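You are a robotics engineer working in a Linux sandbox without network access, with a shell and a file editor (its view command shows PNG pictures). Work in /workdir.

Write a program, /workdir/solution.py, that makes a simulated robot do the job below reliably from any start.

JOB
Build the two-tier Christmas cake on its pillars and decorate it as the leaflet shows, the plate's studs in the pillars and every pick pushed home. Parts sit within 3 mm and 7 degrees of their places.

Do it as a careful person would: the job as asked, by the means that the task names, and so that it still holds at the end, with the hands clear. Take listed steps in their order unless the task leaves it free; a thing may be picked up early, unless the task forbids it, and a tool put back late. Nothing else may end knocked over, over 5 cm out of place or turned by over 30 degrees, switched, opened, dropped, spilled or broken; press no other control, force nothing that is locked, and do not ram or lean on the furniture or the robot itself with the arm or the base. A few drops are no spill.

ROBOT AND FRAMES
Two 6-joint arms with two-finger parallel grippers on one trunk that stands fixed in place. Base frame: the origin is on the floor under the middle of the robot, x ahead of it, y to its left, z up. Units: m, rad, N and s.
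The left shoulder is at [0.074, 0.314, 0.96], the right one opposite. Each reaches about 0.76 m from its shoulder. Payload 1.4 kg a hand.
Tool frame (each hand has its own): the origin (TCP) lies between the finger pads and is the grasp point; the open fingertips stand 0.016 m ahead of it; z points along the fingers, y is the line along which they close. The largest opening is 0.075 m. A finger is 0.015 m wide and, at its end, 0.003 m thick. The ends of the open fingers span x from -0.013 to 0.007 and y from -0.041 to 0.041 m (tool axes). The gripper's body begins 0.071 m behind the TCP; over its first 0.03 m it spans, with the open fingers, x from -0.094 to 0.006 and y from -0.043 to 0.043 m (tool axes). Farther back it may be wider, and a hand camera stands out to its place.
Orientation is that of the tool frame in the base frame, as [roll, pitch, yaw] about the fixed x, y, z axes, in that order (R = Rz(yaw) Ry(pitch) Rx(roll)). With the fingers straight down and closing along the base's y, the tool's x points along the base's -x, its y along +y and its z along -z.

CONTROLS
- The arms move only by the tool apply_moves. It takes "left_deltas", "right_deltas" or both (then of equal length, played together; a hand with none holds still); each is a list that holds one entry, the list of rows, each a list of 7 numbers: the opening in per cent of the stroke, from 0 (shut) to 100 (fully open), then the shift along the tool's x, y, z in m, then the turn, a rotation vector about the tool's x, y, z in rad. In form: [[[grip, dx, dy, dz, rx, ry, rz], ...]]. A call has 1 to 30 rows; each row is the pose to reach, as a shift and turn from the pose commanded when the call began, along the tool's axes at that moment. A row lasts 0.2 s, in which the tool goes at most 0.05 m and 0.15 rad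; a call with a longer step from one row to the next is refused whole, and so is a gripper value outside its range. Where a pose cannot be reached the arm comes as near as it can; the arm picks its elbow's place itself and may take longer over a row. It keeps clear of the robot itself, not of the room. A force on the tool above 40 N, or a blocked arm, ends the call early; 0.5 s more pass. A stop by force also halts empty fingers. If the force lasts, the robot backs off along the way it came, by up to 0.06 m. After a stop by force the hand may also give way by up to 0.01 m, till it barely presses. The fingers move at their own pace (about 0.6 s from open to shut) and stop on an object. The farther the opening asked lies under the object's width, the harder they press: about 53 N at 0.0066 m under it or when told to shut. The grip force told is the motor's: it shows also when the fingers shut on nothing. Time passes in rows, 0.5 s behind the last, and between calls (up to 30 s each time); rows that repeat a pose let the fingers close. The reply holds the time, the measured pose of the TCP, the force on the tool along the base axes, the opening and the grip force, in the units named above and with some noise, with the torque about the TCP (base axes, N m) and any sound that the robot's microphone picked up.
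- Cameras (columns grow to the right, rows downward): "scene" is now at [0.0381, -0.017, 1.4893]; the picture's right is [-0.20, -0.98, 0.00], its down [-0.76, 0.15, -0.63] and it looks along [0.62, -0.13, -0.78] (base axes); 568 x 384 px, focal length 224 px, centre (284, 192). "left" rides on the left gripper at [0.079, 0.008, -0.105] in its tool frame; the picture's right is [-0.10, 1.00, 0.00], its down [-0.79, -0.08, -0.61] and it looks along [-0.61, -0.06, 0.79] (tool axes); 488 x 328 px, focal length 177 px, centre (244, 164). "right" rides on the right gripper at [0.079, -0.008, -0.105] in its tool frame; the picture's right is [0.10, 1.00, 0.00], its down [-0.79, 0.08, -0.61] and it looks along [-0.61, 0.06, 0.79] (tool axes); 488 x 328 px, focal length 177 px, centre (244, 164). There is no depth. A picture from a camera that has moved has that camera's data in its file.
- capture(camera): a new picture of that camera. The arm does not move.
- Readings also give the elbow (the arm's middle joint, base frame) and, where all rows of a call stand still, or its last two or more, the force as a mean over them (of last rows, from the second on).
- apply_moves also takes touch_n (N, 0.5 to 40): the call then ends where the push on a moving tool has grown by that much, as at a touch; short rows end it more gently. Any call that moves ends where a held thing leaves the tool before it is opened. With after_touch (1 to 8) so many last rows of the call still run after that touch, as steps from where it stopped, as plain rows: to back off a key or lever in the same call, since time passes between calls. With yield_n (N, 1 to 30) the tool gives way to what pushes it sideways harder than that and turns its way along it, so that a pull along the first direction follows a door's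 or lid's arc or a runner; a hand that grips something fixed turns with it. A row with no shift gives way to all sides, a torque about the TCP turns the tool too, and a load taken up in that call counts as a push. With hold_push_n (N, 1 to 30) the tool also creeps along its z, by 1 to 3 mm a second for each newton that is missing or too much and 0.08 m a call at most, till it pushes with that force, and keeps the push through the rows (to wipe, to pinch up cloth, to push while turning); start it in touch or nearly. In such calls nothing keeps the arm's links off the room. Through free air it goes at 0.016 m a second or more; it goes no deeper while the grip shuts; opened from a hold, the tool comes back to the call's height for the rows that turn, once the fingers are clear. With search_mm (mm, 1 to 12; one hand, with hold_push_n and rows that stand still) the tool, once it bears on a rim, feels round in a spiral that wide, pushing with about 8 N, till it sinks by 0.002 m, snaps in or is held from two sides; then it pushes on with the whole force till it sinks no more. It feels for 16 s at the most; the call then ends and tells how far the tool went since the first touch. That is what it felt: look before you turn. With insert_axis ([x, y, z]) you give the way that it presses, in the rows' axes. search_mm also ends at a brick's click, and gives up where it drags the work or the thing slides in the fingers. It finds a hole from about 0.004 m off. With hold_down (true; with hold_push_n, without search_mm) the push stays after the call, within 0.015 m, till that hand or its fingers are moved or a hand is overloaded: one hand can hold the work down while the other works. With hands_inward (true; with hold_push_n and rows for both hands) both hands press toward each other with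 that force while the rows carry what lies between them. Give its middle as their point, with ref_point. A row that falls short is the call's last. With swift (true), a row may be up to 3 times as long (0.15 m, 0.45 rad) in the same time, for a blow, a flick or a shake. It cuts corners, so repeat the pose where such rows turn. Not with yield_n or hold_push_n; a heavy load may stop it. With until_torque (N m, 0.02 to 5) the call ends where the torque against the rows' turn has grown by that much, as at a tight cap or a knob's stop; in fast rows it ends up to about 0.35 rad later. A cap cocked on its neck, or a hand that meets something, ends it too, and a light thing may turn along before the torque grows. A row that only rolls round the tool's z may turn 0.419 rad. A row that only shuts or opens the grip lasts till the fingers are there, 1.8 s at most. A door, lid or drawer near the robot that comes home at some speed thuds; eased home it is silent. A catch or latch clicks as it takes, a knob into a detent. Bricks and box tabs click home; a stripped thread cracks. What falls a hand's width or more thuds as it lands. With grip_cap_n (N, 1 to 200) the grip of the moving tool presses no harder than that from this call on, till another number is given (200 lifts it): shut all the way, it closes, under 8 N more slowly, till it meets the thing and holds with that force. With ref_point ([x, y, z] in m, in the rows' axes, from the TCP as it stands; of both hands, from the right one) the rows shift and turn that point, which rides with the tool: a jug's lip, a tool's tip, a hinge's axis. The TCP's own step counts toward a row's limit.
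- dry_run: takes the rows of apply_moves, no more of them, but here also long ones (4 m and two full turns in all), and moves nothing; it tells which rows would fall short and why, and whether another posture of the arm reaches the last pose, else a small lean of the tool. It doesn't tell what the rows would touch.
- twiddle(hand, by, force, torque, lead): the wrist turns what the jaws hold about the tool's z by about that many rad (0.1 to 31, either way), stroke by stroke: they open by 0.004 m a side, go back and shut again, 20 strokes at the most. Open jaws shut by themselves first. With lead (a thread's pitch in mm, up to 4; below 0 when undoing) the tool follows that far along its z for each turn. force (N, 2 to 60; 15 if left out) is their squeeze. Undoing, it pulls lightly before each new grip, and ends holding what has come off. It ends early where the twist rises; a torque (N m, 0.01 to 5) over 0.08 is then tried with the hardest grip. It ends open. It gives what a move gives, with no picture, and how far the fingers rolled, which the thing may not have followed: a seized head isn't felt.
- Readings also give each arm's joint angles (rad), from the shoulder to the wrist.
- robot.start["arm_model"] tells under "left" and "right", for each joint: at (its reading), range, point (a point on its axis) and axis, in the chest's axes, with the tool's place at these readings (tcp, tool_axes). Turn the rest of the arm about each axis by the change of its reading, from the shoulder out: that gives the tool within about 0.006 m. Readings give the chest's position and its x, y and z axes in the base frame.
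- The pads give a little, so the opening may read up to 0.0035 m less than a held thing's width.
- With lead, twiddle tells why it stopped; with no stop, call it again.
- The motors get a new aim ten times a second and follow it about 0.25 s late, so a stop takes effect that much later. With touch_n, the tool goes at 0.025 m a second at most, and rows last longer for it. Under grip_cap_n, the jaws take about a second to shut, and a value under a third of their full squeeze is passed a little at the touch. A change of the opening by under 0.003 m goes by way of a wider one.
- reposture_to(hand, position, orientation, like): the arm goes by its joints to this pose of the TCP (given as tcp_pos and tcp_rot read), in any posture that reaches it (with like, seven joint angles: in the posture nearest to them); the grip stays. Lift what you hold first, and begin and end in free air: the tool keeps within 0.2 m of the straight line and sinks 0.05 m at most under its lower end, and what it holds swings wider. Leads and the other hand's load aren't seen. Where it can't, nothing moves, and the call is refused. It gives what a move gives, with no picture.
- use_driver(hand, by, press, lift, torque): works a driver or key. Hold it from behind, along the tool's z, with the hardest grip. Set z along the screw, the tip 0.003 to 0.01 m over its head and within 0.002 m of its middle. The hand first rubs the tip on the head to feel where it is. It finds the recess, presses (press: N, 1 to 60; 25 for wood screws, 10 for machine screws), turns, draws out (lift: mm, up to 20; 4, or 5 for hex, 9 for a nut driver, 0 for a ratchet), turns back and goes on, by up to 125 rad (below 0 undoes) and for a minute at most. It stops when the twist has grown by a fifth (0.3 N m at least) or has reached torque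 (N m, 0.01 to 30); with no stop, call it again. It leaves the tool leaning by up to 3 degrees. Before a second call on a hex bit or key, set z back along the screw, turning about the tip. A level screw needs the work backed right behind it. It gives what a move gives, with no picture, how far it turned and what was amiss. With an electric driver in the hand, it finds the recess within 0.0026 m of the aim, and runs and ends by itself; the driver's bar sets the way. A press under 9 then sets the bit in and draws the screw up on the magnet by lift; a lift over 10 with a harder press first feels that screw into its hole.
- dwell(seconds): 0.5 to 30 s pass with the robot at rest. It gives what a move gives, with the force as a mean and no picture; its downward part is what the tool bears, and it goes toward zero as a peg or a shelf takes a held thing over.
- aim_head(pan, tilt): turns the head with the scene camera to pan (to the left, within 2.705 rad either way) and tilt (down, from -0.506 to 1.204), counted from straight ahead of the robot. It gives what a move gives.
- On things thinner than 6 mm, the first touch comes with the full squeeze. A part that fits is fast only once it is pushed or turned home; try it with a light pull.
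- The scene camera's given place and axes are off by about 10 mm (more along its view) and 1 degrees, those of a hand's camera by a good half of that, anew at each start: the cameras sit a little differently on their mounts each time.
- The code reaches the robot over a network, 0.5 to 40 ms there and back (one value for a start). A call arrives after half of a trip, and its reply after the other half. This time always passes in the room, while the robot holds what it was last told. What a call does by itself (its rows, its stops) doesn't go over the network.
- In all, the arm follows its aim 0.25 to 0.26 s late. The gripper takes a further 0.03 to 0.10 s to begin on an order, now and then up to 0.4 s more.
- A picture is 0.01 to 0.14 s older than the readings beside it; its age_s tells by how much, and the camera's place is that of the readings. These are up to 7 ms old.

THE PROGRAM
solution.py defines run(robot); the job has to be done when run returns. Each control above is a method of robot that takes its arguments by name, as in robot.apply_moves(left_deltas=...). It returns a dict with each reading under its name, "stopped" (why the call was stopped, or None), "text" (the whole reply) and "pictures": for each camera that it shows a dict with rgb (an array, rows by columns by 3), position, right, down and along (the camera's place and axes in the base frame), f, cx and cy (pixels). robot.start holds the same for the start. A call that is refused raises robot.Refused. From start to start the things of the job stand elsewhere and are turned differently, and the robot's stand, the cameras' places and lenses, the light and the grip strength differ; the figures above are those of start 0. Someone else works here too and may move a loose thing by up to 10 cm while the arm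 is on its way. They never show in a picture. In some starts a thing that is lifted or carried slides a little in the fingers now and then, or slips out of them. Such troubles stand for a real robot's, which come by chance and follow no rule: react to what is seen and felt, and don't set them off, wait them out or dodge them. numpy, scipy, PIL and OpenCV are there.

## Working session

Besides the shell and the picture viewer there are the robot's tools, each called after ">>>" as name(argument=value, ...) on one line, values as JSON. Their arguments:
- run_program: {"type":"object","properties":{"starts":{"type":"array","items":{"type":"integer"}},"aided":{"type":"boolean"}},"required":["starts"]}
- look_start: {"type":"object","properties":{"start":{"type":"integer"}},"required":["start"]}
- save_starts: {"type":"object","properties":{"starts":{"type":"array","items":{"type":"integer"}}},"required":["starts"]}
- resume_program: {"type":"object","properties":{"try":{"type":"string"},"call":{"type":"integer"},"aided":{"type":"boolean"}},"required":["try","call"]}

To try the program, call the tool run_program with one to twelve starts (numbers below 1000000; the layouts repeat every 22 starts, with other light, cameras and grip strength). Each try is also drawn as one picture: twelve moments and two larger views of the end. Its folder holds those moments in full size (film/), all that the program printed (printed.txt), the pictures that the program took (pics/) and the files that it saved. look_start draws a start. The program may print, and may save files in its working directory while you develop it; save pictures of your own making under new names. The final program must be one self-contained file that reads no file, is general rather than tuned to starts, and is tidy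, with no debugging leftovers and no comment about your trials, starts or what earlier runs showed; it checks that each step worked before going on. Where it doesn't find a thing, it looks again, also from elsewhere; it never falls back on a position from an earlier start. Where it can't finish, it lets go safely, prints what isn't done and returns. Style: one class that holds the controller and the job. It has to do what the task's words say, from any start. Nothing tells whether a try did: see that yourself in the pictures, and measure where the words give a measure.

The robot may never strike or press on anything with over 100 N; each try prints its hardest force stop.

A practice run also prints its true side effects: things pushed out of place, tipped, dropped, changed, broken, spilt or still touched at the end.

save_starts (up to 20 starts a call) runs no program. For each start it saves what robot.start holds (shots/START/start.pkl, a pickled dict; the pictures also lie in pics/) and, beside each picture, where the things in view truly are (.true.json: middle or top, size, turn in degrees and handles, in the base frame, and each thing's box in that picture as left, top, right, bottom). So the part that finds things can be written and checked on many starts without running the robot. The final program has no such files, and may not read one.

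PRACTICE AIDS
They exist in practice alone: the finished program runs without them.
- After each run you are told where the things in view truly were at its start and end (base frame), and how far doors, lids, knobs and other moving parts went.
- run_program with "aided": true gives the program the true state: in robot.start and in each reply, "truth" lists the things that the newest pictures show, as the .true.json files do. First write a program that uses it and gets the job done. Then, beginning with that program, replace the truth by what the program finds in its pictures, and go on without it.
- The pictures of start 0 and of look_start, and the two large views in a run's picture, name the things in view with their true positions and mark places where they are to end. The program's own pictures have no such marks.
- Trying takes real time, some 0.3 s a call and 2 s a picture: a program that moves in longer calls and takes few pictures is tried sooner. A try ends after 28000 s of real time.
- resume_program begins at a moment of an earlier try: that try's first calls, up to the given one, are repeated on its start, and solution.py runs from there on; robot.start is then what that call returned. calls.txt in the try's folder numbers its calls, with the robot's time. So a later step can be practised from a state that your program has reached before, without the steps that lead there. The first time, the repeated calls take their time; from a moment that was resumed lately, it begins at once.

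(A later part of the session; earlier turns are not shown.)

```bash
cd /workdir; wc -l src/*.py dev/*.py; cat dev/build.py; cat src/a_geometry.py src/b_models.py
```

```text
   200 src/a_geometry.py
   152 src/b_models.py
   264 src/c_pictures.py
   298 src/d_filter.py
   243 src/e_motion.py
    60 src/f_survey.py
   217 src/g_job.py
   282 src/h_small.py
   224 src/i_rescue.py
    95 src/j_order.py
     4 src/z_run.py
    14 dev/blob.py
     5 dev/build.py
    20 dev/bundle.py
    83 dev/cakefit.py
    33 dev/errm.py
    24 dev/errm2.py
    72 dev/fingerfit.py
    33 dev/geo.py
    94 dev/harness.py
    31 dev/icp.py
    19 dev/ins.py
    48 dev/kin.py
    67 dev/lib.py
    33 dev/models.py
    15 dev/mont.py
    17 dev/names.py
    37 dev/off.py
    49 dev/partfit.py
    28 dev/relerr.py
    56 dev/replay.py
    45 dev/rerun.py
    17 dev/show.py
    95 dev/vis.py
  2974 total
import sys,glob
parts=sorted(glob.glob('/workdir/src/[a-z]_*.py'))
s=''.join(open(p).read() for p in parts if not (len(sys.argv)>1 and p.endswith('z_run.py')))
for p in sys.argv[1:]: s+='\n\n'+open(p).read()
open('/workdir/solution.py','w').write(s)
"""Builds and decorates the two-tier Christmas cake.

One Kalman filter holds the pose of every thing together with the errors of the joints and of the
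camera mounts. It is fed by fitting the outlines of simple solid models to the pictures, so parts are
steered by where they are seen to be rather than by the arms' readings.
"""
from functools import lru_cache
from itertools import product
from types import SimpleNamespace as Record

import cv2
import numpy as np
from scipy.ndimage import gaussian_filter1d
from scipy.spatial import ConvexHull
from scipy.spatial.transform import Rotation

MM = 0.001
DEG = np.pi / 180
UP = np.array([0.0, 0.0, 1.0])
HANDS = ("left", "right")
OTHER = {"left": "right", "right": "left"}
SIDE = {"left": 1, "right": -1}
JOINTS = [0, 1, 3, 4, 5, 6]


# ---------------------------------------------------------------- poses

def rotation(vector):
    return cv2.Rodrigues(np.array(vector, float))[0]


def rotation_vector(matrix):
    return Rotation.from_matrix(matrix[:3, :3]).as_rotvec()


def pose(position=(0, 0, 0), turn=(0, 0, 0)):
    """A 4x4 pose from a position and a rotation vector or matrix."""
    T = np.eye(4)
    T[:3, :3] = turn if np.ndim(turn) == 2 else rotation(turn)
    T[:3, 3] = position
    return T


def upright(position, yaw=0.0):
    return pose(position, yaw * UP)


def from_twist(twist):
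    return pose(twist[:3], twist[3:6])


def to_twist(T):
    return np.r_[T[:3, 3], rotation_vector(T)]


def inverse(T):
    return pose(-T[:3, :3].T @ T[:3, 3], T[:3, :3].T)


def place(T, points):
    return np.asarray(points) @ T[:3, :3].T + T[:3, 3]


def shifted(T, shift):
    return pose(T[:3, 3] + shift, T[:3, :3])


def away_from(grasp):
    """The way out of a grasp in the hand's own axes: back along the fingers, and upward."""
    return 0.6 * (grasp[2, :3] - UP)


def adjoint(T):
    """Carries a twist from the frame T to the frame that T is given in."""
    R = T[:3, :3]
    return np.block([[R, np.cross(T[:3, 3], R.T).T], [np.zeros((3, 3)), R]])


def yaw_of(T):
    return np.arctan2(T[1, 0], T[0, 0])


def lean_of(T):
    return np.arccos(np.clip(T[2, 2], -1, 1))


def wrap(angle, period=2 * np.pi):
    return (angle + period / 2) % period - period / 2


def polar(radius, angle, z=0.0):
    return np.array([radius * np.cos(angle), radius * np.sin(angle), z])


def ramp(x, zero, one):
    return np.clip((x - zero) / (one - zero), 0, 1)


def eased(count):
    """Shares of a way for a move of count rows that starts and ends softly."""
    shares = np.arange(1, count + 1) / count
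    return shares ** 2 * (3 - 2 * shares)


def between(start, goal, step=0.015, count=None):
    """Poses along the straight way from start to goal, about a step apart unless their count is given."""
    shift, turn = goal[:3, 3] - start[:3, 3], rotation_vector(inverse(start) @ goal)
    count = count or 8 + int(max(length(shift), 0.3 * length(turn)) / step)
    return [shifted(start, share * shift) @ pose(turn=share * turn) for share in eased(count)]


def length(vectors):
    return np.linalg.norm(vectors, axis=-1)


def cheapest(options, extras):
    """The option that costs least once its extras are added, or None. Extras are reckoned only as far as needed."""
    best, least = None, np.inf
    for option in sorted(options, key=lambda option: option.cost):
        costs = extras(option)
        while option.cost < least:
            extra = next(costs, None)
            if extra is None:
                best, least = option, option.cost
            else:
                option.cost += extra
    return best


def hand_axes(yaw, tilt, roll=0.0):
    """Fingers pointing along yaw, raised by tilt from straight down and rolled about themselves."""
    return rotation(yaw * UP) @ rotation([0, -tilt, 0]) @ np.diag([-1.0, 1, -1]) @ rotation(roll * UP)


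# ---------------------------------------------------------------- solids (sizes in mm)

def solid(colour, points, traced=True):
    """A convex solid; the outline of a traced one is looked for in the pictures."""
    points = np.asarray(points, float) * MM
    middle = (points.max(0) + points.min(0)) / 2
    hull = ConvexHull(points)
    return Record(colour=colour, points=points, planes=np.unique(np.round(hull.equations, 6), axis=0), traced=traced,
                  middle=middle, radius=length(points - middle).max(), faces=points[hull.simplices], area=hull.area)


def moved(body, T):
    return Record(**{**vars(body), "points": place(T, body.points), "middle": place(T, body.middle),
                     "planes": body.planes @ inverse(T)})


def skin(solids):
    """Points scattered over the surface of solids, some millimetres apart."""
    random, points = np.random.default_rng(0), []
    for body in solids:
        areas = length(np.cross(body.faces[:, 1] - body.faces[:, 0], body.faces[:, 2] - body.faces[:, 0]))
        count = int(min(body.area / (4 * MM) ** 2, 300))
        faces = body.faces[random.choice(len(areas), count, p=areas / areas.sum())]
        points += [body.points, np.einsum("nk,nki->ni", random.dirichlet([0.6] * 3, count), faces)]
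    return np.vstack(points)


def distance_to(solids, points, most):
    """About the least distance from points to solids, up to most; negative inside."""
    for body in solids:
        near = points[length(points - body.middle) < body.radius + most]
        if len(near):
            most = min(most, (near @ body.planes[:, :3].T + body.planes[:, 3]).max(1).min())
    return most


def lathe(profile, at=(0, 0, 0)):
    radius, z = np.array(profile, float).T
    count = 48 if radius.max() > 30 else 16
    angles = np.arange(count) * 2 * np.pi / count
    radius = radius * (1 + np.pi ** 2 / (3 * count ** 2))
    rings = [np.outer(radius, np.cos(angles)), np.outer(radius, np.sin(angles)), np.outer(z, np.ones(count))]
    return np.stack(rings, -1).reshape(-1, 3) + at


def ball(radius, at):
    angles = np.linspace(0.15, np.pi - 0.15, 9)
    return lathe(1.01 * radius * np.c_[np.sin(angles), np.cos(angles)], at)


def box(xs, ys, zs):
    return np.array([(x, y, z) for x in xs for y in ys for z in zs], float)


def spot(radius, at):
    return lathe([(radius, 0.0), (radius, 0.05)], at)


def turned(points, vector):
    return np.asarray(points, float) @ rotation(vector).T


def drum(radius, bottom, top, rounding):
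    angles = np.linspace(0, np.pi / 2, 4)
    shoulder = np.c_[radius - rounding * (1 - np.cos(angles)), top - rounding * (1 - np.sin(angles))]
    return lathe([(radius, bottom), *shoulder])


def finger(side, opening):
    stations = ((16.1, -3.9, 0, 2.6), (-10.1, -27.8, 0.6, 7.3), (-50, -66, 3.3, 23.7))
    rings = [np.array([(6.9, inner, z), (6.9, outer, z), (back, inner, z), (back, inner + 1.5, z)])
             for z, back, inner, outer in stations]
    return [solid("dark", (np.vstack(pair) + [0, opening / 2, 0]) * [1, side, 1]) for pair in zip(rings, rings[1:])]


@lru_cache(maxsize=None)
def hand_solids(opening):
    """The fingers, their carriage, the wrist and the camera on its stalk."""
    width = max(opening / 2 + 26, 44)
    behind = [box((-92, 8), (-width, width), (-62, -48)), box((-92, 4), (-44, 44), (-90, -62)),
              lathe([(30, -90), (30, -240)], (-44, 0, 0)), box((83, 102), (-18, 18), (-132, -108)),
              box((-20, 85), (-12, 12), (-122, -114))]
    return finger(1, opening) + finger(-1, opening) + [solid("dark", points, False) for points in behind]


@lru_cache(maxsize=None)
def hand_skin(opening):
    return skin(hand_solids(opening))


def furniture(edge):
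    """The table from its near edge on, and the robot's own stand."""
    return [solid("side", box((edge / MM, 1000), (-800, 800), (-30, -0.2)), False),
            solid("side", box((-200, 190), (-500, 500), (0, 190)), False)]


def spread(millimetres, degrees):
    """Standard deviations of a twist."""
    return np.r_[np.ones(3) * millimetres * MM, np.ones(3) * degrees * DEG]


THIRDS = np.arange(3) * 120 * DEG
TABLE_Z = 0.74
CAKE_TOP, SMALL_TOP, PILLAR_TOP, PLATE_TOP, PEG_TOP, BLOCK_TOP = 87.4, 60.2, 69.8, 4.0, 37.5, 36.0
STUD, PIN, SPIKE = 10.5, 20.0, 75.0
PILLAR_HOLES = [polar(52.3, angle + 90 * DEG, CAKE_TOP) for angle in THIRDS]
HOLLY_HOLES = [polar(69.4, angle + 30 * DEG, CAKE_TOP) for angle in THIRDS]
CENTRE_HOLE = np.array([0, 0, CAKE_TOP])
PILLAR_SEATS = [hole + 0.7 * UP for hole in PILLAR_HOLES]
PLATE_SEAT = CENTRE_HOLE + (PILLAR_TOP + 1.5) * UP
SMALL_SEAT = pose(PLATE_TOP * MM * UP)
LEAF = [(x, y, z) for x, half in ((0, 0), (3.2, 5.2), (10.8, 7.3), (18.1, 0)) for y in (-half, half) for z in (0.4, 3.1)]
FLAKE_ARM = [[(x, y, z) for half, z in piece for x in (-half, half) for y in (-3.65, 3.65)]
             for piece in (((3.4, 0), (2.65, 16.2), (0.6, 21.3)), ((0, 6.4), (6.7, 15.1), (0, 16.7)))]
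PICK_PIN = solid("pin", lathe([(0.6, -PIN), (2, 4 - PIN), (2, 0)]))


def small_cake(squash=1.0):
    """The upper tier; it grows narrower along y while it is squeezed."""
    beads = [(49.7 + 2.9 * np.cos(angle), 3.8 + 2.9 * np.sin(angle)) for angle in np.linspace(-90, 90, 7) * DEG]
    pieces = (("icing", drum(50, 24, SMALL_TOP, 5.5)), ("red", lathe([(50.2, 8.4), (50.2, 24)])), ("green", lathe(beads)),
              ("hole", spot(2.9, SMALL_TOP * UP)), ("white", lathe([(50, 0), (50, 8.4)])))
    return [solid(colour, points * [1, squash, 1], colour != "white") for colour, points in pieces]


# Parts have their origin where they bear on what carries them, with z up.
MODELS = {
    "cake": [solid("icing", drum(90, 36.3, CAKE_TOP, 5.3)), solid("red", lathe([(90.1, 18), (90.1, 36.3)])),
             solid("red", lathe([(94, 0), (94, 20)]), False), solid("board", lathe([(114.8, 11.3), (114.8, 11.8)])),
             *(solid("hole", spot(6.2, hole)) for hole in PILLAR_HOLES),
             *(solid("hole", spot(2.9, hole)) for hole in (CENTRE_HOLE, *HOLLY_HOLES))],
    "small cake": small_cake(),
    "plate": [solid("white", lathe([(67.4, 0.2), (68, 0.8), (68, 3.3), (67.4, PLATE_TOP)])),
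              solid("icing", lathe([(5.9, PLATE_TOP), (5.9, PEG_TOP - 3.4), (4.2, PEG_TOP)])),
              *(solid("pin", lathe([(3.5, -STUD), (5, 2 - STUD), (5, 0)], hole * [1, 1, 0])) for hole in PILLAR_HOLES),
              *(solid("dot", spot(2.8, polar(60.8, angle + 90 * DEG, PLATE_TOP))) for angle in THIRDS)],
    "block": [solid("wood", box((-90, 90), (-105, 105), (BLOCK_TOP - 0.1, BLOCK_TOP))),
              solid("side", box((-89.8, 89.8), (-104.8, 104.8), (0, BLOCK_TOP - 1)))],
    "pillar": [solid("white", lathe(profile)) for profile in (
        [(4, -SPIKE), (6.05, 4 - SPIKE), (6.05, 0)], [(10.6, 0), (10.6, 3.4), (8, 11.4)], [(8.3, 11.4), (7.4, 51.6)],
        [(7.4, 51.6), (11.05, 58.8), (11.05, PILLAR_TOP)])],
    "tree": [PICK_PIN, *(solid("green", lathe(profile)) for profile in (
        [(16, 0.4), (8.9, 18.8)], [(11.9, 18.8), (5, 35.3)], [(8.1, 35.3), (0.6, 52.2)]))],
    "holly": [PICK_PIN, *(solid("red", ball(5.4, polar(5, angle + 30 * DEG, 8.6))) for angle in THIRDS),
              *(solid("green", turned(LEAF, (angle - 30 * DEG) * UP)) for angle in THIRDS)],
    "snowflake": [PICK_PIN, solid("gold", lathe([(5.6, 0), (5.6, 3.3)])),
                  *(solid("gold", turned(piece, (0, k * 60 * DEG, 0)) + 26.1 * UP) for piece in FLAKE_ARM for k in range(6))],
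}
# The holes of the block: x, y, the height of the part's seat and the part's yaw in degrees.
BLOCK_HOLES = {"tree": (-30, -11.6, 36, 0), "snowflake": (40, -11.8, 36, 0),
               "holly 1": (-55, -79.7, 36, 0), "holly 2": (5, -79.7, 36, 40), "holly 3": (65, -79.7, 36, 80),
               "pillar 1": (-60, 70.1, 80, 0), "pillar 2": (0, 70.1, 80, 0), "pillar 3": (60, 70.1, 80, 0)}

JOINT_ERROR = np.array([0.015, 0.015, 0.02, 0.03, 0.02, 0.05])
JOINT_PLAY = np.array([0.003, 0.0025, 0.003, 0.0035, 0.0035, 0.005])
JOINT_FRICTION = np.array([0.0003, 0.0025, 0.001, 0.010, 0.0045, 0.0035])  # lead that just sets a joint going
JOINT_STIFFNESS = np.array([200, 200, 200, 13, 13, 11])
MOST_BIAS = np.array([0.02, 0.04, 0.04, 0.08, 0.04, 0.04])
MODEL_ERROR = spread(0.2, 0.15)
WHITES, TRIMMINGS = ("white", "icing", "board", "pin"), ("red", "green")
VAGUE = {"holly": 0.05, "tree": 0.015, "snowflake": 0.02}
YIELDING = spread((0.3, 0.3, 2), 0.1)  # a cake gives way by about a millimetre for each newton

# holds lists the ways to grip a part: the bearing of the fingers in degrees and the point that goes to the point pad
# of the hand. A grip is good if it reads width. The part may go in at any period of degrees; draw frees it.
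# Opened only to snug, the fingers come to rest on a holly's leaves rather than beside them.
KINDS = {
    "tree": Record(holds=[(turn, 18.8 * UP) for turn in range(0, 360, 10)], pad=(2.5, 0, 11), opening=46, snug=None,
                   width=(20, 30), force=15, pin=PIN, draw=PIN, period=10),
    "holly": Record(holds=[(turn + back, polar(2.5, turn * DEG, 7.9)) for turn in (90, 210, 330) for back in (0, 180)],
                    pad=(3, 0, 12.2), opening=40, snug=23, width=(16, 21), force=15, pin=PIN, draw=PIN, period=10),
    "pillar": Record(holds=[(turn, 56 * UP) for turn in range(0, 360, 10)], pad=(0, 0, 0), opening=42, snug=None,
                     width=(13, 24), force=35, pin=SPIKE, draw=31, period=10),
    "snowflake": Record(holds=[(turn, 26 * UP) for turn in (90, 270)], pad=(0, 0, 0), opening=58, snug=None,
                        width=(28, 44), force=15, pin=PIN, draw=PIN, period=10),
    "plate": Record(holds=[(turn, 27 * UP) for turn in range(0, 360, 10)], pad=(0, 0, 0), opening=36, snug=None,
                    width=(8, 14), force=30, pin=STUD, draw=STUD, period=120),
}
TILTS = range(15, 71, 5)
# A fallen part is taken from below, and the other hand then takes it properly. Most are pinched by the pin, but the
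# first touch on so thin a thing comes with the full squeeze, which a holly does not bear: it is held by its leaves.
PINCHES = {kind: Record(holds=[(turn, deep * UP) for turn in range(0, 360, 15) for deep in (-12, -15)], pad=(1.5, 0, 12),
                        opening=thick + 14, snug=thick + 10, width=(thick - 2.7, thick + 2), force=20, draw=20)
           for kind, thick in (("tree", 4), ("snowflake", 4), ("pillar", 12))}
PINCHES["holly"] = Record(holds=[(leaf + turn, polar(out, leaf * DEG, 1.5)) for leaf in (90, 210, 330)
                                 for turn, out in ((90, 3.4), (270, 3.4), (0, -9), (180, -9))],
                          pad=(1.5, 0, 10), opening=44, snug=40, width=(24, 36), force=12, draw=20)
# The small cake between both hands: the push and its weight in N, the hands' opening and their distance in m.
SQUEEZE, WEIGHT, CLASP, SPAN = 6.5, 5.0, 0.038, 0.074
CLASP_TILT, CLASP_HEIGHT, CARRIED = 59 * DEG, 0.033, 0.02
RISE = np.array([0, 0, 1, 0, 0])
# Off the table the hands go flatter, so that only the fingertips touch the cake and not the fingers' smooth backs.
LIFT = np.array([0, 0, 0.05, 0, 16 * DEG])
SQUEEZED = Record(solids=small_cake(0.82), error=spread((0.3, 4, 0.3), 0.15))
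FINGERTIPS = np.array([-0.0039, 0, 0.016])
ATTEMPTS = 7
STANDING = {"cake": 0, "block": 0, "small cake": 0, "plate": STUD}  # heights of their origins over the table


def kind_of(name):
    return name.rstrip(" 123")


def grasps(kind, tilt):
    """The proper ways to grip a kind of part with the fingers at a tilt, as poses of the hand in the part's frame."""
    for turn, point in kind.holds:
        axes = hand_axes(turn * DEG, tilt * DEG)
        yield pose((point - axes @ kind.pad) * MM, axes)


def hold(name, hand, kind, grasp, cost=0.0, source=None):
    """A way to hold a part that is to be fetched from source."""
    return Record(name=name, hand=hand, kind=kind, grasp=grasp, away=away_from(grasp), cost=cost, source=source)


@lru_cache(maxsize=None)
def part_skin(kind):
    return skin(MODELS[kind])
```

```bash
cd /workdir; cat src/i_rescue.py src/j_order.py src/z_run.py
```

```text
    # ------------------------------------------------------------ finding a part that has gone astray

    def weigh(self, view, name):
        """Adds to a view how much each pixel speaks for each solid of a part, unless another thing accounts for it."""
        view.from_world, solids = inverse(self.world(view.camera)), MODELS[kind_of(name)]
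        scene = [(thing.solids, view.from_world @ self.world(other)) for other, thing in self.things.items() if other != name]
        height, width = view.image.shape[:2]
        view.depth, shown = (column.reshape(height, width)
                             for column in cast(rays(view, np.mgrid[:width, :height].T.reshape(-1, 2)), scene))
        evidence = {}
        for colour in {body.colour for body in solids}:
            alike = next(group for group in (WHITES, TRIMMINGS, (colour,)) if colour in group)
            known = cv2.dilate(np.isin(shown, alike).astype("u1"), np.ones((5, 5)))
            evidence[colour] = likeness("white" if colour in WHITES else colour, view.image) * (1 - 0.65 * known) - 0.35
        view.evidence = np.stack([np.zeros((height, width)), *(evidence[body.colour] for body in solids)])
        return view

    def strays(self, view, near):
        """Where over the table a weighed view shows patches of its part's main colour, in order of distance from near."""
        count, labels, sizes, centres = cv2.connectedComponentsWithStats((view.evidence[-1] > 0.05).astype("u1"))
        points = []
        for label in range(1, count):
            depths = np.sort(view.depth[labels == label]) - 0.012
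            nearest, usual = depths[0], depths[len(depths) // 2]
            for depth in (nearest, usual) if nearest < usual - 0.04 else (usual,):
                if np.isfinite(depth) and 20 < sizes[label, -1] * (depth / MM / view.focal) ** 2 < 4000:
                    points.append(place(inverse(view.from_world), depth * rays(view, centres[[label]])[0]))
        points = [point for point in points if self.table_edge - 0.02 < point[0] < 0.78 and abs(point[1]) < 0.6
                  and self.gap(point[None], [*STANDING, *BLOCK_HOLES, "table"]) > 0.03]
        return sorted(points, key=lambda point: length(point - near))

    def glance(self, camera, name):
        view = self.picture(camera)
        self.take_in(view)
        return self.weigh(view, name)

    def peer(self, name, point, way=1):
        """A weighed view down at point, swung outward or the other way; the scene camera's if no hand can see it."""
        for hand in sorted(HANDS, key=lambda hand: -SIDE[hand] * point[1]):
            for T in self.vantages(hand, point, (20, 10, 32, 0), (40 * way, 25 * way, 10 * way)):
                if self.gap(np.linspace(point, place(T, self.things[hand + " camera"].T[:3, 3]), 20)[2:], [hand]) > 8 * MM:
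                    self.travel(hand, T)
                    return self.glance(hand, name)
        return self.glance("scene", name)

    def try_out(self, view, name, guesses, sigmas):
        """Takes a lost part in at the best of the guesses (parent and pose) if the view bears that out."""
        thing, last = self.things[name], self.world(name)

        def support(guess):
            self.reset(name, *guess, sigmas)
            return (self.fit(view, name) or Record(support=0)).support

        thing.solids = MODELS[kind_of(name)]
        self.reset(name, *max(guesses, key=support), sigmas)
        found = self.observe(view, name, 0.55)
        self.tell('tried', name, found, self.truth_of(name))
        if not found:
            thing.solids = ()
            self.reset(name, None, last, sigmas)
        return found

    def recognise(self, name, views, point, parent):
        """Whether two views show a part near point, however it is turned."""
        T = views[-1].from_world @ search_pose(views, MODELS[kind_of(name)], point)
        found = self.try_out(views[-1], name, [(views[-1].camera, T)], spread(2, 6))
        self.attach(name, parent)
        return found

    def find_in_hand(self, name, hand):
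        self.travel(hand, pose((0.45, 0.12 * SIDE[hand], 1.02), hand_axes(0, 45 * DEG)))
        point = place(self.world(hand), 0.01 * UP)
        self.watch(OTHER[hand], point, [self.world(hand)])
        return self.recognise(name, [self.glance(camera, name) for camera in (OTHER[hand], hand)], point, hand)

    def find_in_hole(self, name, last):
        """Looks into the nearest free hole, where the part may have stayed."""
        holes = [("block", np.array(hole[:3]) * MM) for hole in BLOCK_HOLES.values()]
        holes += [("cake", hole * MM) for hole in (CENTRE_HOLE, *HOLLY_HOLES, *PILLAR_SEATS)]
        holes += [("small cake", SMALL_TOP * MM * UP)]
        carrier, hole = min(holes, key=lambda hole: length(place(self.world(hole[0]), hole[1]) - last))
        point = place(self.world(carrier), hole + 0.005 * UP)
        if length((point - last)[:2]) > 0.06 or self.gap(point[None], [carrier]) < 2 * MM:
            return False
        guesses = [(carrier, upright(hole, yaw * DEG)) for yaw in range(0, 180, 15)]
        return self.try_out(self.peer(name, point), name, guesses, spread((1, 1, 4), (3, 3, 8)))

    def find_fallen(self, name, last):
        """Scans the table from the head, then from where the part was last and from behind what may hide it."""
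        cake, block = (self.world(thing)[:3, 3] for thing in ("cake", "block"))
        hidden = [last, cake + (0.13, 0.06, 0.01), block + (0.12, 0, 0.01), block + (0, 0.15, 0.01), cake + (0.1, -0.13, 0.01)]
        tried = []
        for spot, way in ((None, 0), *product(hidden, (1, -1))):
            view = self.peer(name, spot, way) if way else self.glance("scene", name)
            for point in self.strays(view, last)[:3]:
                if all(length(point - old) > 0.02 for old in tried):
                    tried.append(point)
                    first = self.peer(name, point)
                    near = [stray for stray in self.strays(first, point) if length(stray - point) < 0.06]
                    self.say('stray', point * 1e3, [p * 1e3 for p in near])
                    if near and self.recognise(name, [first, self.peer(name, near[0], -1)], near[0], None):
                        return True
        return False

    def recover(self, name):
        """Finds a part anew, be it in a hand, in a hole or anywhere on the table."""
        holder = self.things[name].parent
        self.things[name].solids = ()
        if holder in HANDS:
            if self.find_in_hand(name, holder):
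                return
            self.put_down(holder)
        last = self.world(name)[:3, 3]
        self.attach(name, None)
        if not (self.find_in_hole(name, last) or self.find_fallen(name, last)):
            raise Trouble(f"the {name} cannot be found")

    # ------------------------------------------------------------ getting a proper grip on it

    def leeway(self, hand, axes, point):
        """About how far the wrist stays from its limits, in rad, for many orientations of the hand at a point."""
        base, shoulder = self.arms[hand].points[:2]
        x, z = axes[..., 0], axes[..., 2]
        wrist = point - 0.166 * z - 0.044 * x - (*base[:2], shoulder[2])
        radius = length(wrist[:, :2])
        ahead = wrist * [1, 1, 0] / radius[:, None]
        pitch, yaw = np.arctan2(z[:, 2], (z * ahead).sum(1)), np.arcsin(np.cross(ahead, z)[:, 2])
        roll = np.arccos(np.clip(np.sin(pitch) * (x * ahead).sum(1) - np.cos(pitch) * x[:, 2], -1, 1))
        far, high = radius - 0.02 - 0.074 * np.cos(pitch), wrist[:, 2] - 0.074 * np.sin(pitch)
        stretch = np.hypot(far, high) / 0.516
        forearm = np.arctan2(high, far) - np.arccos(np.minimum(stretch, 1)) - 0.24
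        return np.min([1.53 - abs(yaw), 1.53 - abs(forearm - pitch), 2.06 - roll, 5 * (1 - stretch)], axis=0)

    def seatings(self, name, hand, carrier, seat):
        """What it costs a hand to put a part into a seat, for each tilt of the fingers at which it can."""
        kind = KINDS[kind_of(name)]
        plans = {tilt: self.plan([hold(name, hand, kind, next(grasps(kind, tilt)), 1.5 * tilt * DEG)], carrier, seat) for tilt in TILTS}
        return {tilt: plan.cost for tilt, plan in plans.items() if plan}

    def plan_pick_up(self, name, givers):
        """The best way to pick up a fallen part: from below and with one of the givers, else just to lay it elsewhere."""
        pinch, kind, T, options = PINCHES[kind_of(name)], KINDS[kind_of(name)], self.world(name), []
        bodies = [body for body in MODELS[kind_of(name)] if body.middle[2] > 0]
        ways = [(kind, grasp, 4.0) for tilt in range(-120, 121, 10) for grasp in grasps(kind, tilt)]
        ways += [(pinch, grasp, 0.002 * abs(tilt - 180)) for tilt in range(80, 281, 10) for grasp in grasps(pinch, tilt)]
        for hand, (grip, grasp, cost) in product(HANDS, ways):
            askew, (_, sideways, upward, _) = self.askew(hand, T @ grasp), (T @ grasp)[2]
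            if upward < -0.1 and askew < 115 * DEG:
                cost += 0.3 * (askew ** 2 + sideways ** 2) + 3 * (grip is pinch and hand not in givers)
                options.append(Record(name=name, hand=hand, kind=grip, grasp=grasp, away=-UP, cost=cost))

        def hardships(option):
            fouls = option.kind is pinch and distance_to(bodies, place(option.grasp, hand_skin(pinch.width[1])), 0.01) < 2 * MM
            yield np.inf if fouls else 0.0
            yield self.access(option, T, 35)

        best = cheapest(options, hardships)
        if not best:
            raise Trouble(f"no hand can get at the {name}")
        return best

    def plan_hand_over(self, name, seatings):
        """How the free hand can take a held part at one of the tilts that suit its seat, and where it is offered."""
        giver, held, kind = self.things[name].parent, self.things[name].T, KINDS[kind_of(name)]
        taker, turns, options = OTHER[giver], Rotation.random(8000, random_state=0).as_matrix(), []
        meetings = []
        for count, height in enumerate((0.22, 0.28, 0.34)):
            point = np.array([0.5, self.world("cake")[1, 3], TABLE_Z + height])
            leeway = self.leeway(giver, turns, point)
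            meetings.append((point, turns[leeway > 0.1], leeway[leeway > 0.1], 0.1 * count))
        for tilt in seatings:
            for grasp in grasps(kind, tilt):
                points = [place(held @ grasp @ pose(back * away_from(grasp)), hand_skin(opening))
                          for back, opening in ((0, kind.snug or kind.opening), (0.015, kind.opening), (0.04, kind.opening))]
                room = distance_to(self.things[giver].solids, np.vstack(points), 0.01)
                for point, axes, leeway, cost in meetings if room > 1.5 * MM else ():
                    both = np.minimum(leeway, self.leeway(taker, axes @ (held @ grasp)[:3, :3], point + axes @ (held @ grasp)[:3, 3]))
                    for index in np.argsort(-both)[:4]:
                        options.append(hold(name, taker, kind, grasp, cost + seatings[tilt] - 100 * room - 3 * min(both[index], 0.35)))
                        options[-1].offer = pose(point, axes[index])

        def hardships(option):
            yield self.hardship(giver, [option.offer, option.offer @ pose(-0.05 * UP)], 0.02, [name], 0.03, 0.02)
            poses = [option.offer @ held @ option.grasp @ pose(back * option.away) for back in (0, 0.07)]
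            yield self.hardship(taker, poses, kind.opening * MM, [name], 0.03, 0.02)

        return cheapest(options, hardships)

    def regrasp(self, name, carrier, seat):
        """Picks up a fallen part and passes it to the other hand, or else lays it where it is easier to get at."""
        seatings = {hand: self.seatings(name, hand, carrier, seat) for hand in HANDS}
        if self.things[name].parent is None:
            plan = self.plan_pick_up(name, [hand for hand in HANDS if seatings[OTHER[hand]]])
            self.tell('pick up', plan.hand, 180 - lean_of(plan.grasp) / DEG, 'cost', plan.cost * 100, self.reading['time'])
            self.lift(plan, self.take(plan))
        giver = self.things[name].parent
        plan = self.plan_hand_over(name, seatings[OTHER[giver]])
        if not plan:
            self.put_down(giver)
            raise Trouble(f"the {name} cannot be passed on as it was held")
        self.tell('hand over', 180 - lean_of(plan.grasp) / DEG, 'cost', plan.cost * 100, self.reading['time'])
        self.park(plan.hand)
        self.travel(giver, plan.offer)
        self.slacken(giver, 1)
        cameras = self.take(plan)
        self.set_grip(giver, self.arms[giver].opening + 0.012)
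        self.withdraw(giver, -0.05 * UP)
        self.slacken(plan.hand, 2)
        self.see([name], *cameras)

    def put_down(self, hand):
        """Lays a hand's load on a free spot of the table, if possible within reach of both hands."""
        self.park(hand)
        here = self.world(hand)
        drop = place(here, self.hand_points(hand))[:, 2].min() - TABLE_Z - 0.005
        for y, x, side in product(np.arange(0.04, 0.55, 0.03), (0.08, 0.12, 0.18), (SIDE[hand], -SIDE[hand])):
            point = np.array([self.table_edge + x, side * y, here[2, 3] - drop])
            turn = self.outward(hand, point) - self.outward(hand, here[:3, 3])
            T = pose(point, rotation(turn * UP) @ here[:3, :3])
            if self.joints_for(hand, T) is not None and self.room(hand, T, ["table", *HANDS]) > 0.03:
                self.travel(hand, T)
                return self.release(hand, None)
        raise Trouble("there is no free spot on the table")

    # ------------------------------------------------------------ the order of work, and setbacks

    def back_off(self):
        """Notes what the hands have lost and takes them out of close quarters."""
        for hand, arm in self.arms.items():
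            arm.push = np.zeros(3)
            if arm.load:
                self.take_reading(self.robot.dwell(seconds=1))
                if arm.opening < MM:
                    self.tell('LOST', arm.load, self.truth_of(arm.load))
                    self.attach(arm.load, None)
                    if arm.load in STANDING:
                        self.stand(arm.load)
                    arm.load = None
            if not arm.load and arm.opening < 0.035:
                self.set_grip(hand, 0.044)
            for _ in range(6):
                here = self.world(hand)
                if self.room(hand, here, [*HANDS, *self.fallen()]) > 0.012:
                    break
                self.withdraw(hand, 0.025 * (here[2, :3] if arm.load else away_from(here)))

    def fallen(self):
        return [name for name in BLOCK_HOLES if self.things[name].parent is None]

    def take_stock(self):
        """Clears the hands, finds all that stands on the table, and then each part whose place is in doubt."""
        self.back_off()
        self.survey()
        for name in BLOCK_HOLES:
            if name == self.lost or name in self.fallen():
                self.recover(name)
        self.lost = None

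    def persist(self, step, *arguments):
        """Does a step; after a setback it takes stock and begins that step again."""
        for attempt in range(ATTEMPTS):
            try:
                if attempt:
                    self.take_stock()
                return step(*arguments)
            except (Trouble, self.robot.Refused) as trouble:
                print(f"Setback: {trouble}.")
                self.tell('TROUBLE', trouble, self.reading['time'])
                self.checkpoint('trouble%d' % self.robot.calls)
        raise Trouble("it went wrong too often")

    def size_up(self):
        """Finds all things, and brings each arm into line with the large cake."""
        self.survey()
        for hand in HANDS[::-1]:
            self.watch(hand, place(self.world("cake"), CENTRE_HOLE * MM))
            self.see(["cake"], hand)

    def set_plate(self):
        if self.things["plate"].parent is None:
            self.watch("right", self.world("plate")[:3, 3])
            view = self.picture("right")
            self.take_in(view)
            if not self.search(view, "plate", [self.world("plate")], 0.01):
                raise Trouble("the plate is not seen where it should be")
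        self.fill("plate", "cake", pose(PLATE_SEAT * MM))

    def build(self):
        self.furnish()
        self.persist(self.size_up)
        for kind, holes in (("tree", [CENTRE_HOLE]), ("holly", HOLLY_HOLES), ("pillar", PILLAR_SEATS)):
            self.checkpoint(kind)
            for hole in sorted(holes, key=lambda hole: -length(place(self.world("cake"), hole * MM) - self.arms["left"].points[0])):
                self.persist(self.fill, kind, "cake", pose(hole * MM))
        self.checkpoint('plate')
        self.persist(self.set_plate)
        self.checkpoint('small')
        self.persist(self.survey)
        self.persist(self.stack)
        self.checkpoint('flake')
        self.persist(self.fill, "snowflake", "small cake", pose(SMALL_TOP * MM * UP))

    def work(self):
        """Does the job, leaves the hands empty and clear, and tells what is left to do."""
        try:
            self.build()
        except Trouble as trouble:
            print(f"Giving up: {trouble}.")
        for hand, arm in self.arms.items():
            try:
                self.back_off()
                if arm.load:
                    self.put_down(hand)
                self.park(hand)
            except (Trouble, self.robot.Refused) as trouble:
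                print(f"The {hand} hand stays where it is: {trouble}.")
        undone = [name for name in ("plate", "small cake", *BLOCK_HOLES) if name not in self.seated]
        print(f"Not in place: {', '.join(undone)}." if undone else "The cake is built and decorated.")


def run(robot):
    CakeBuilder(robot).work()
```

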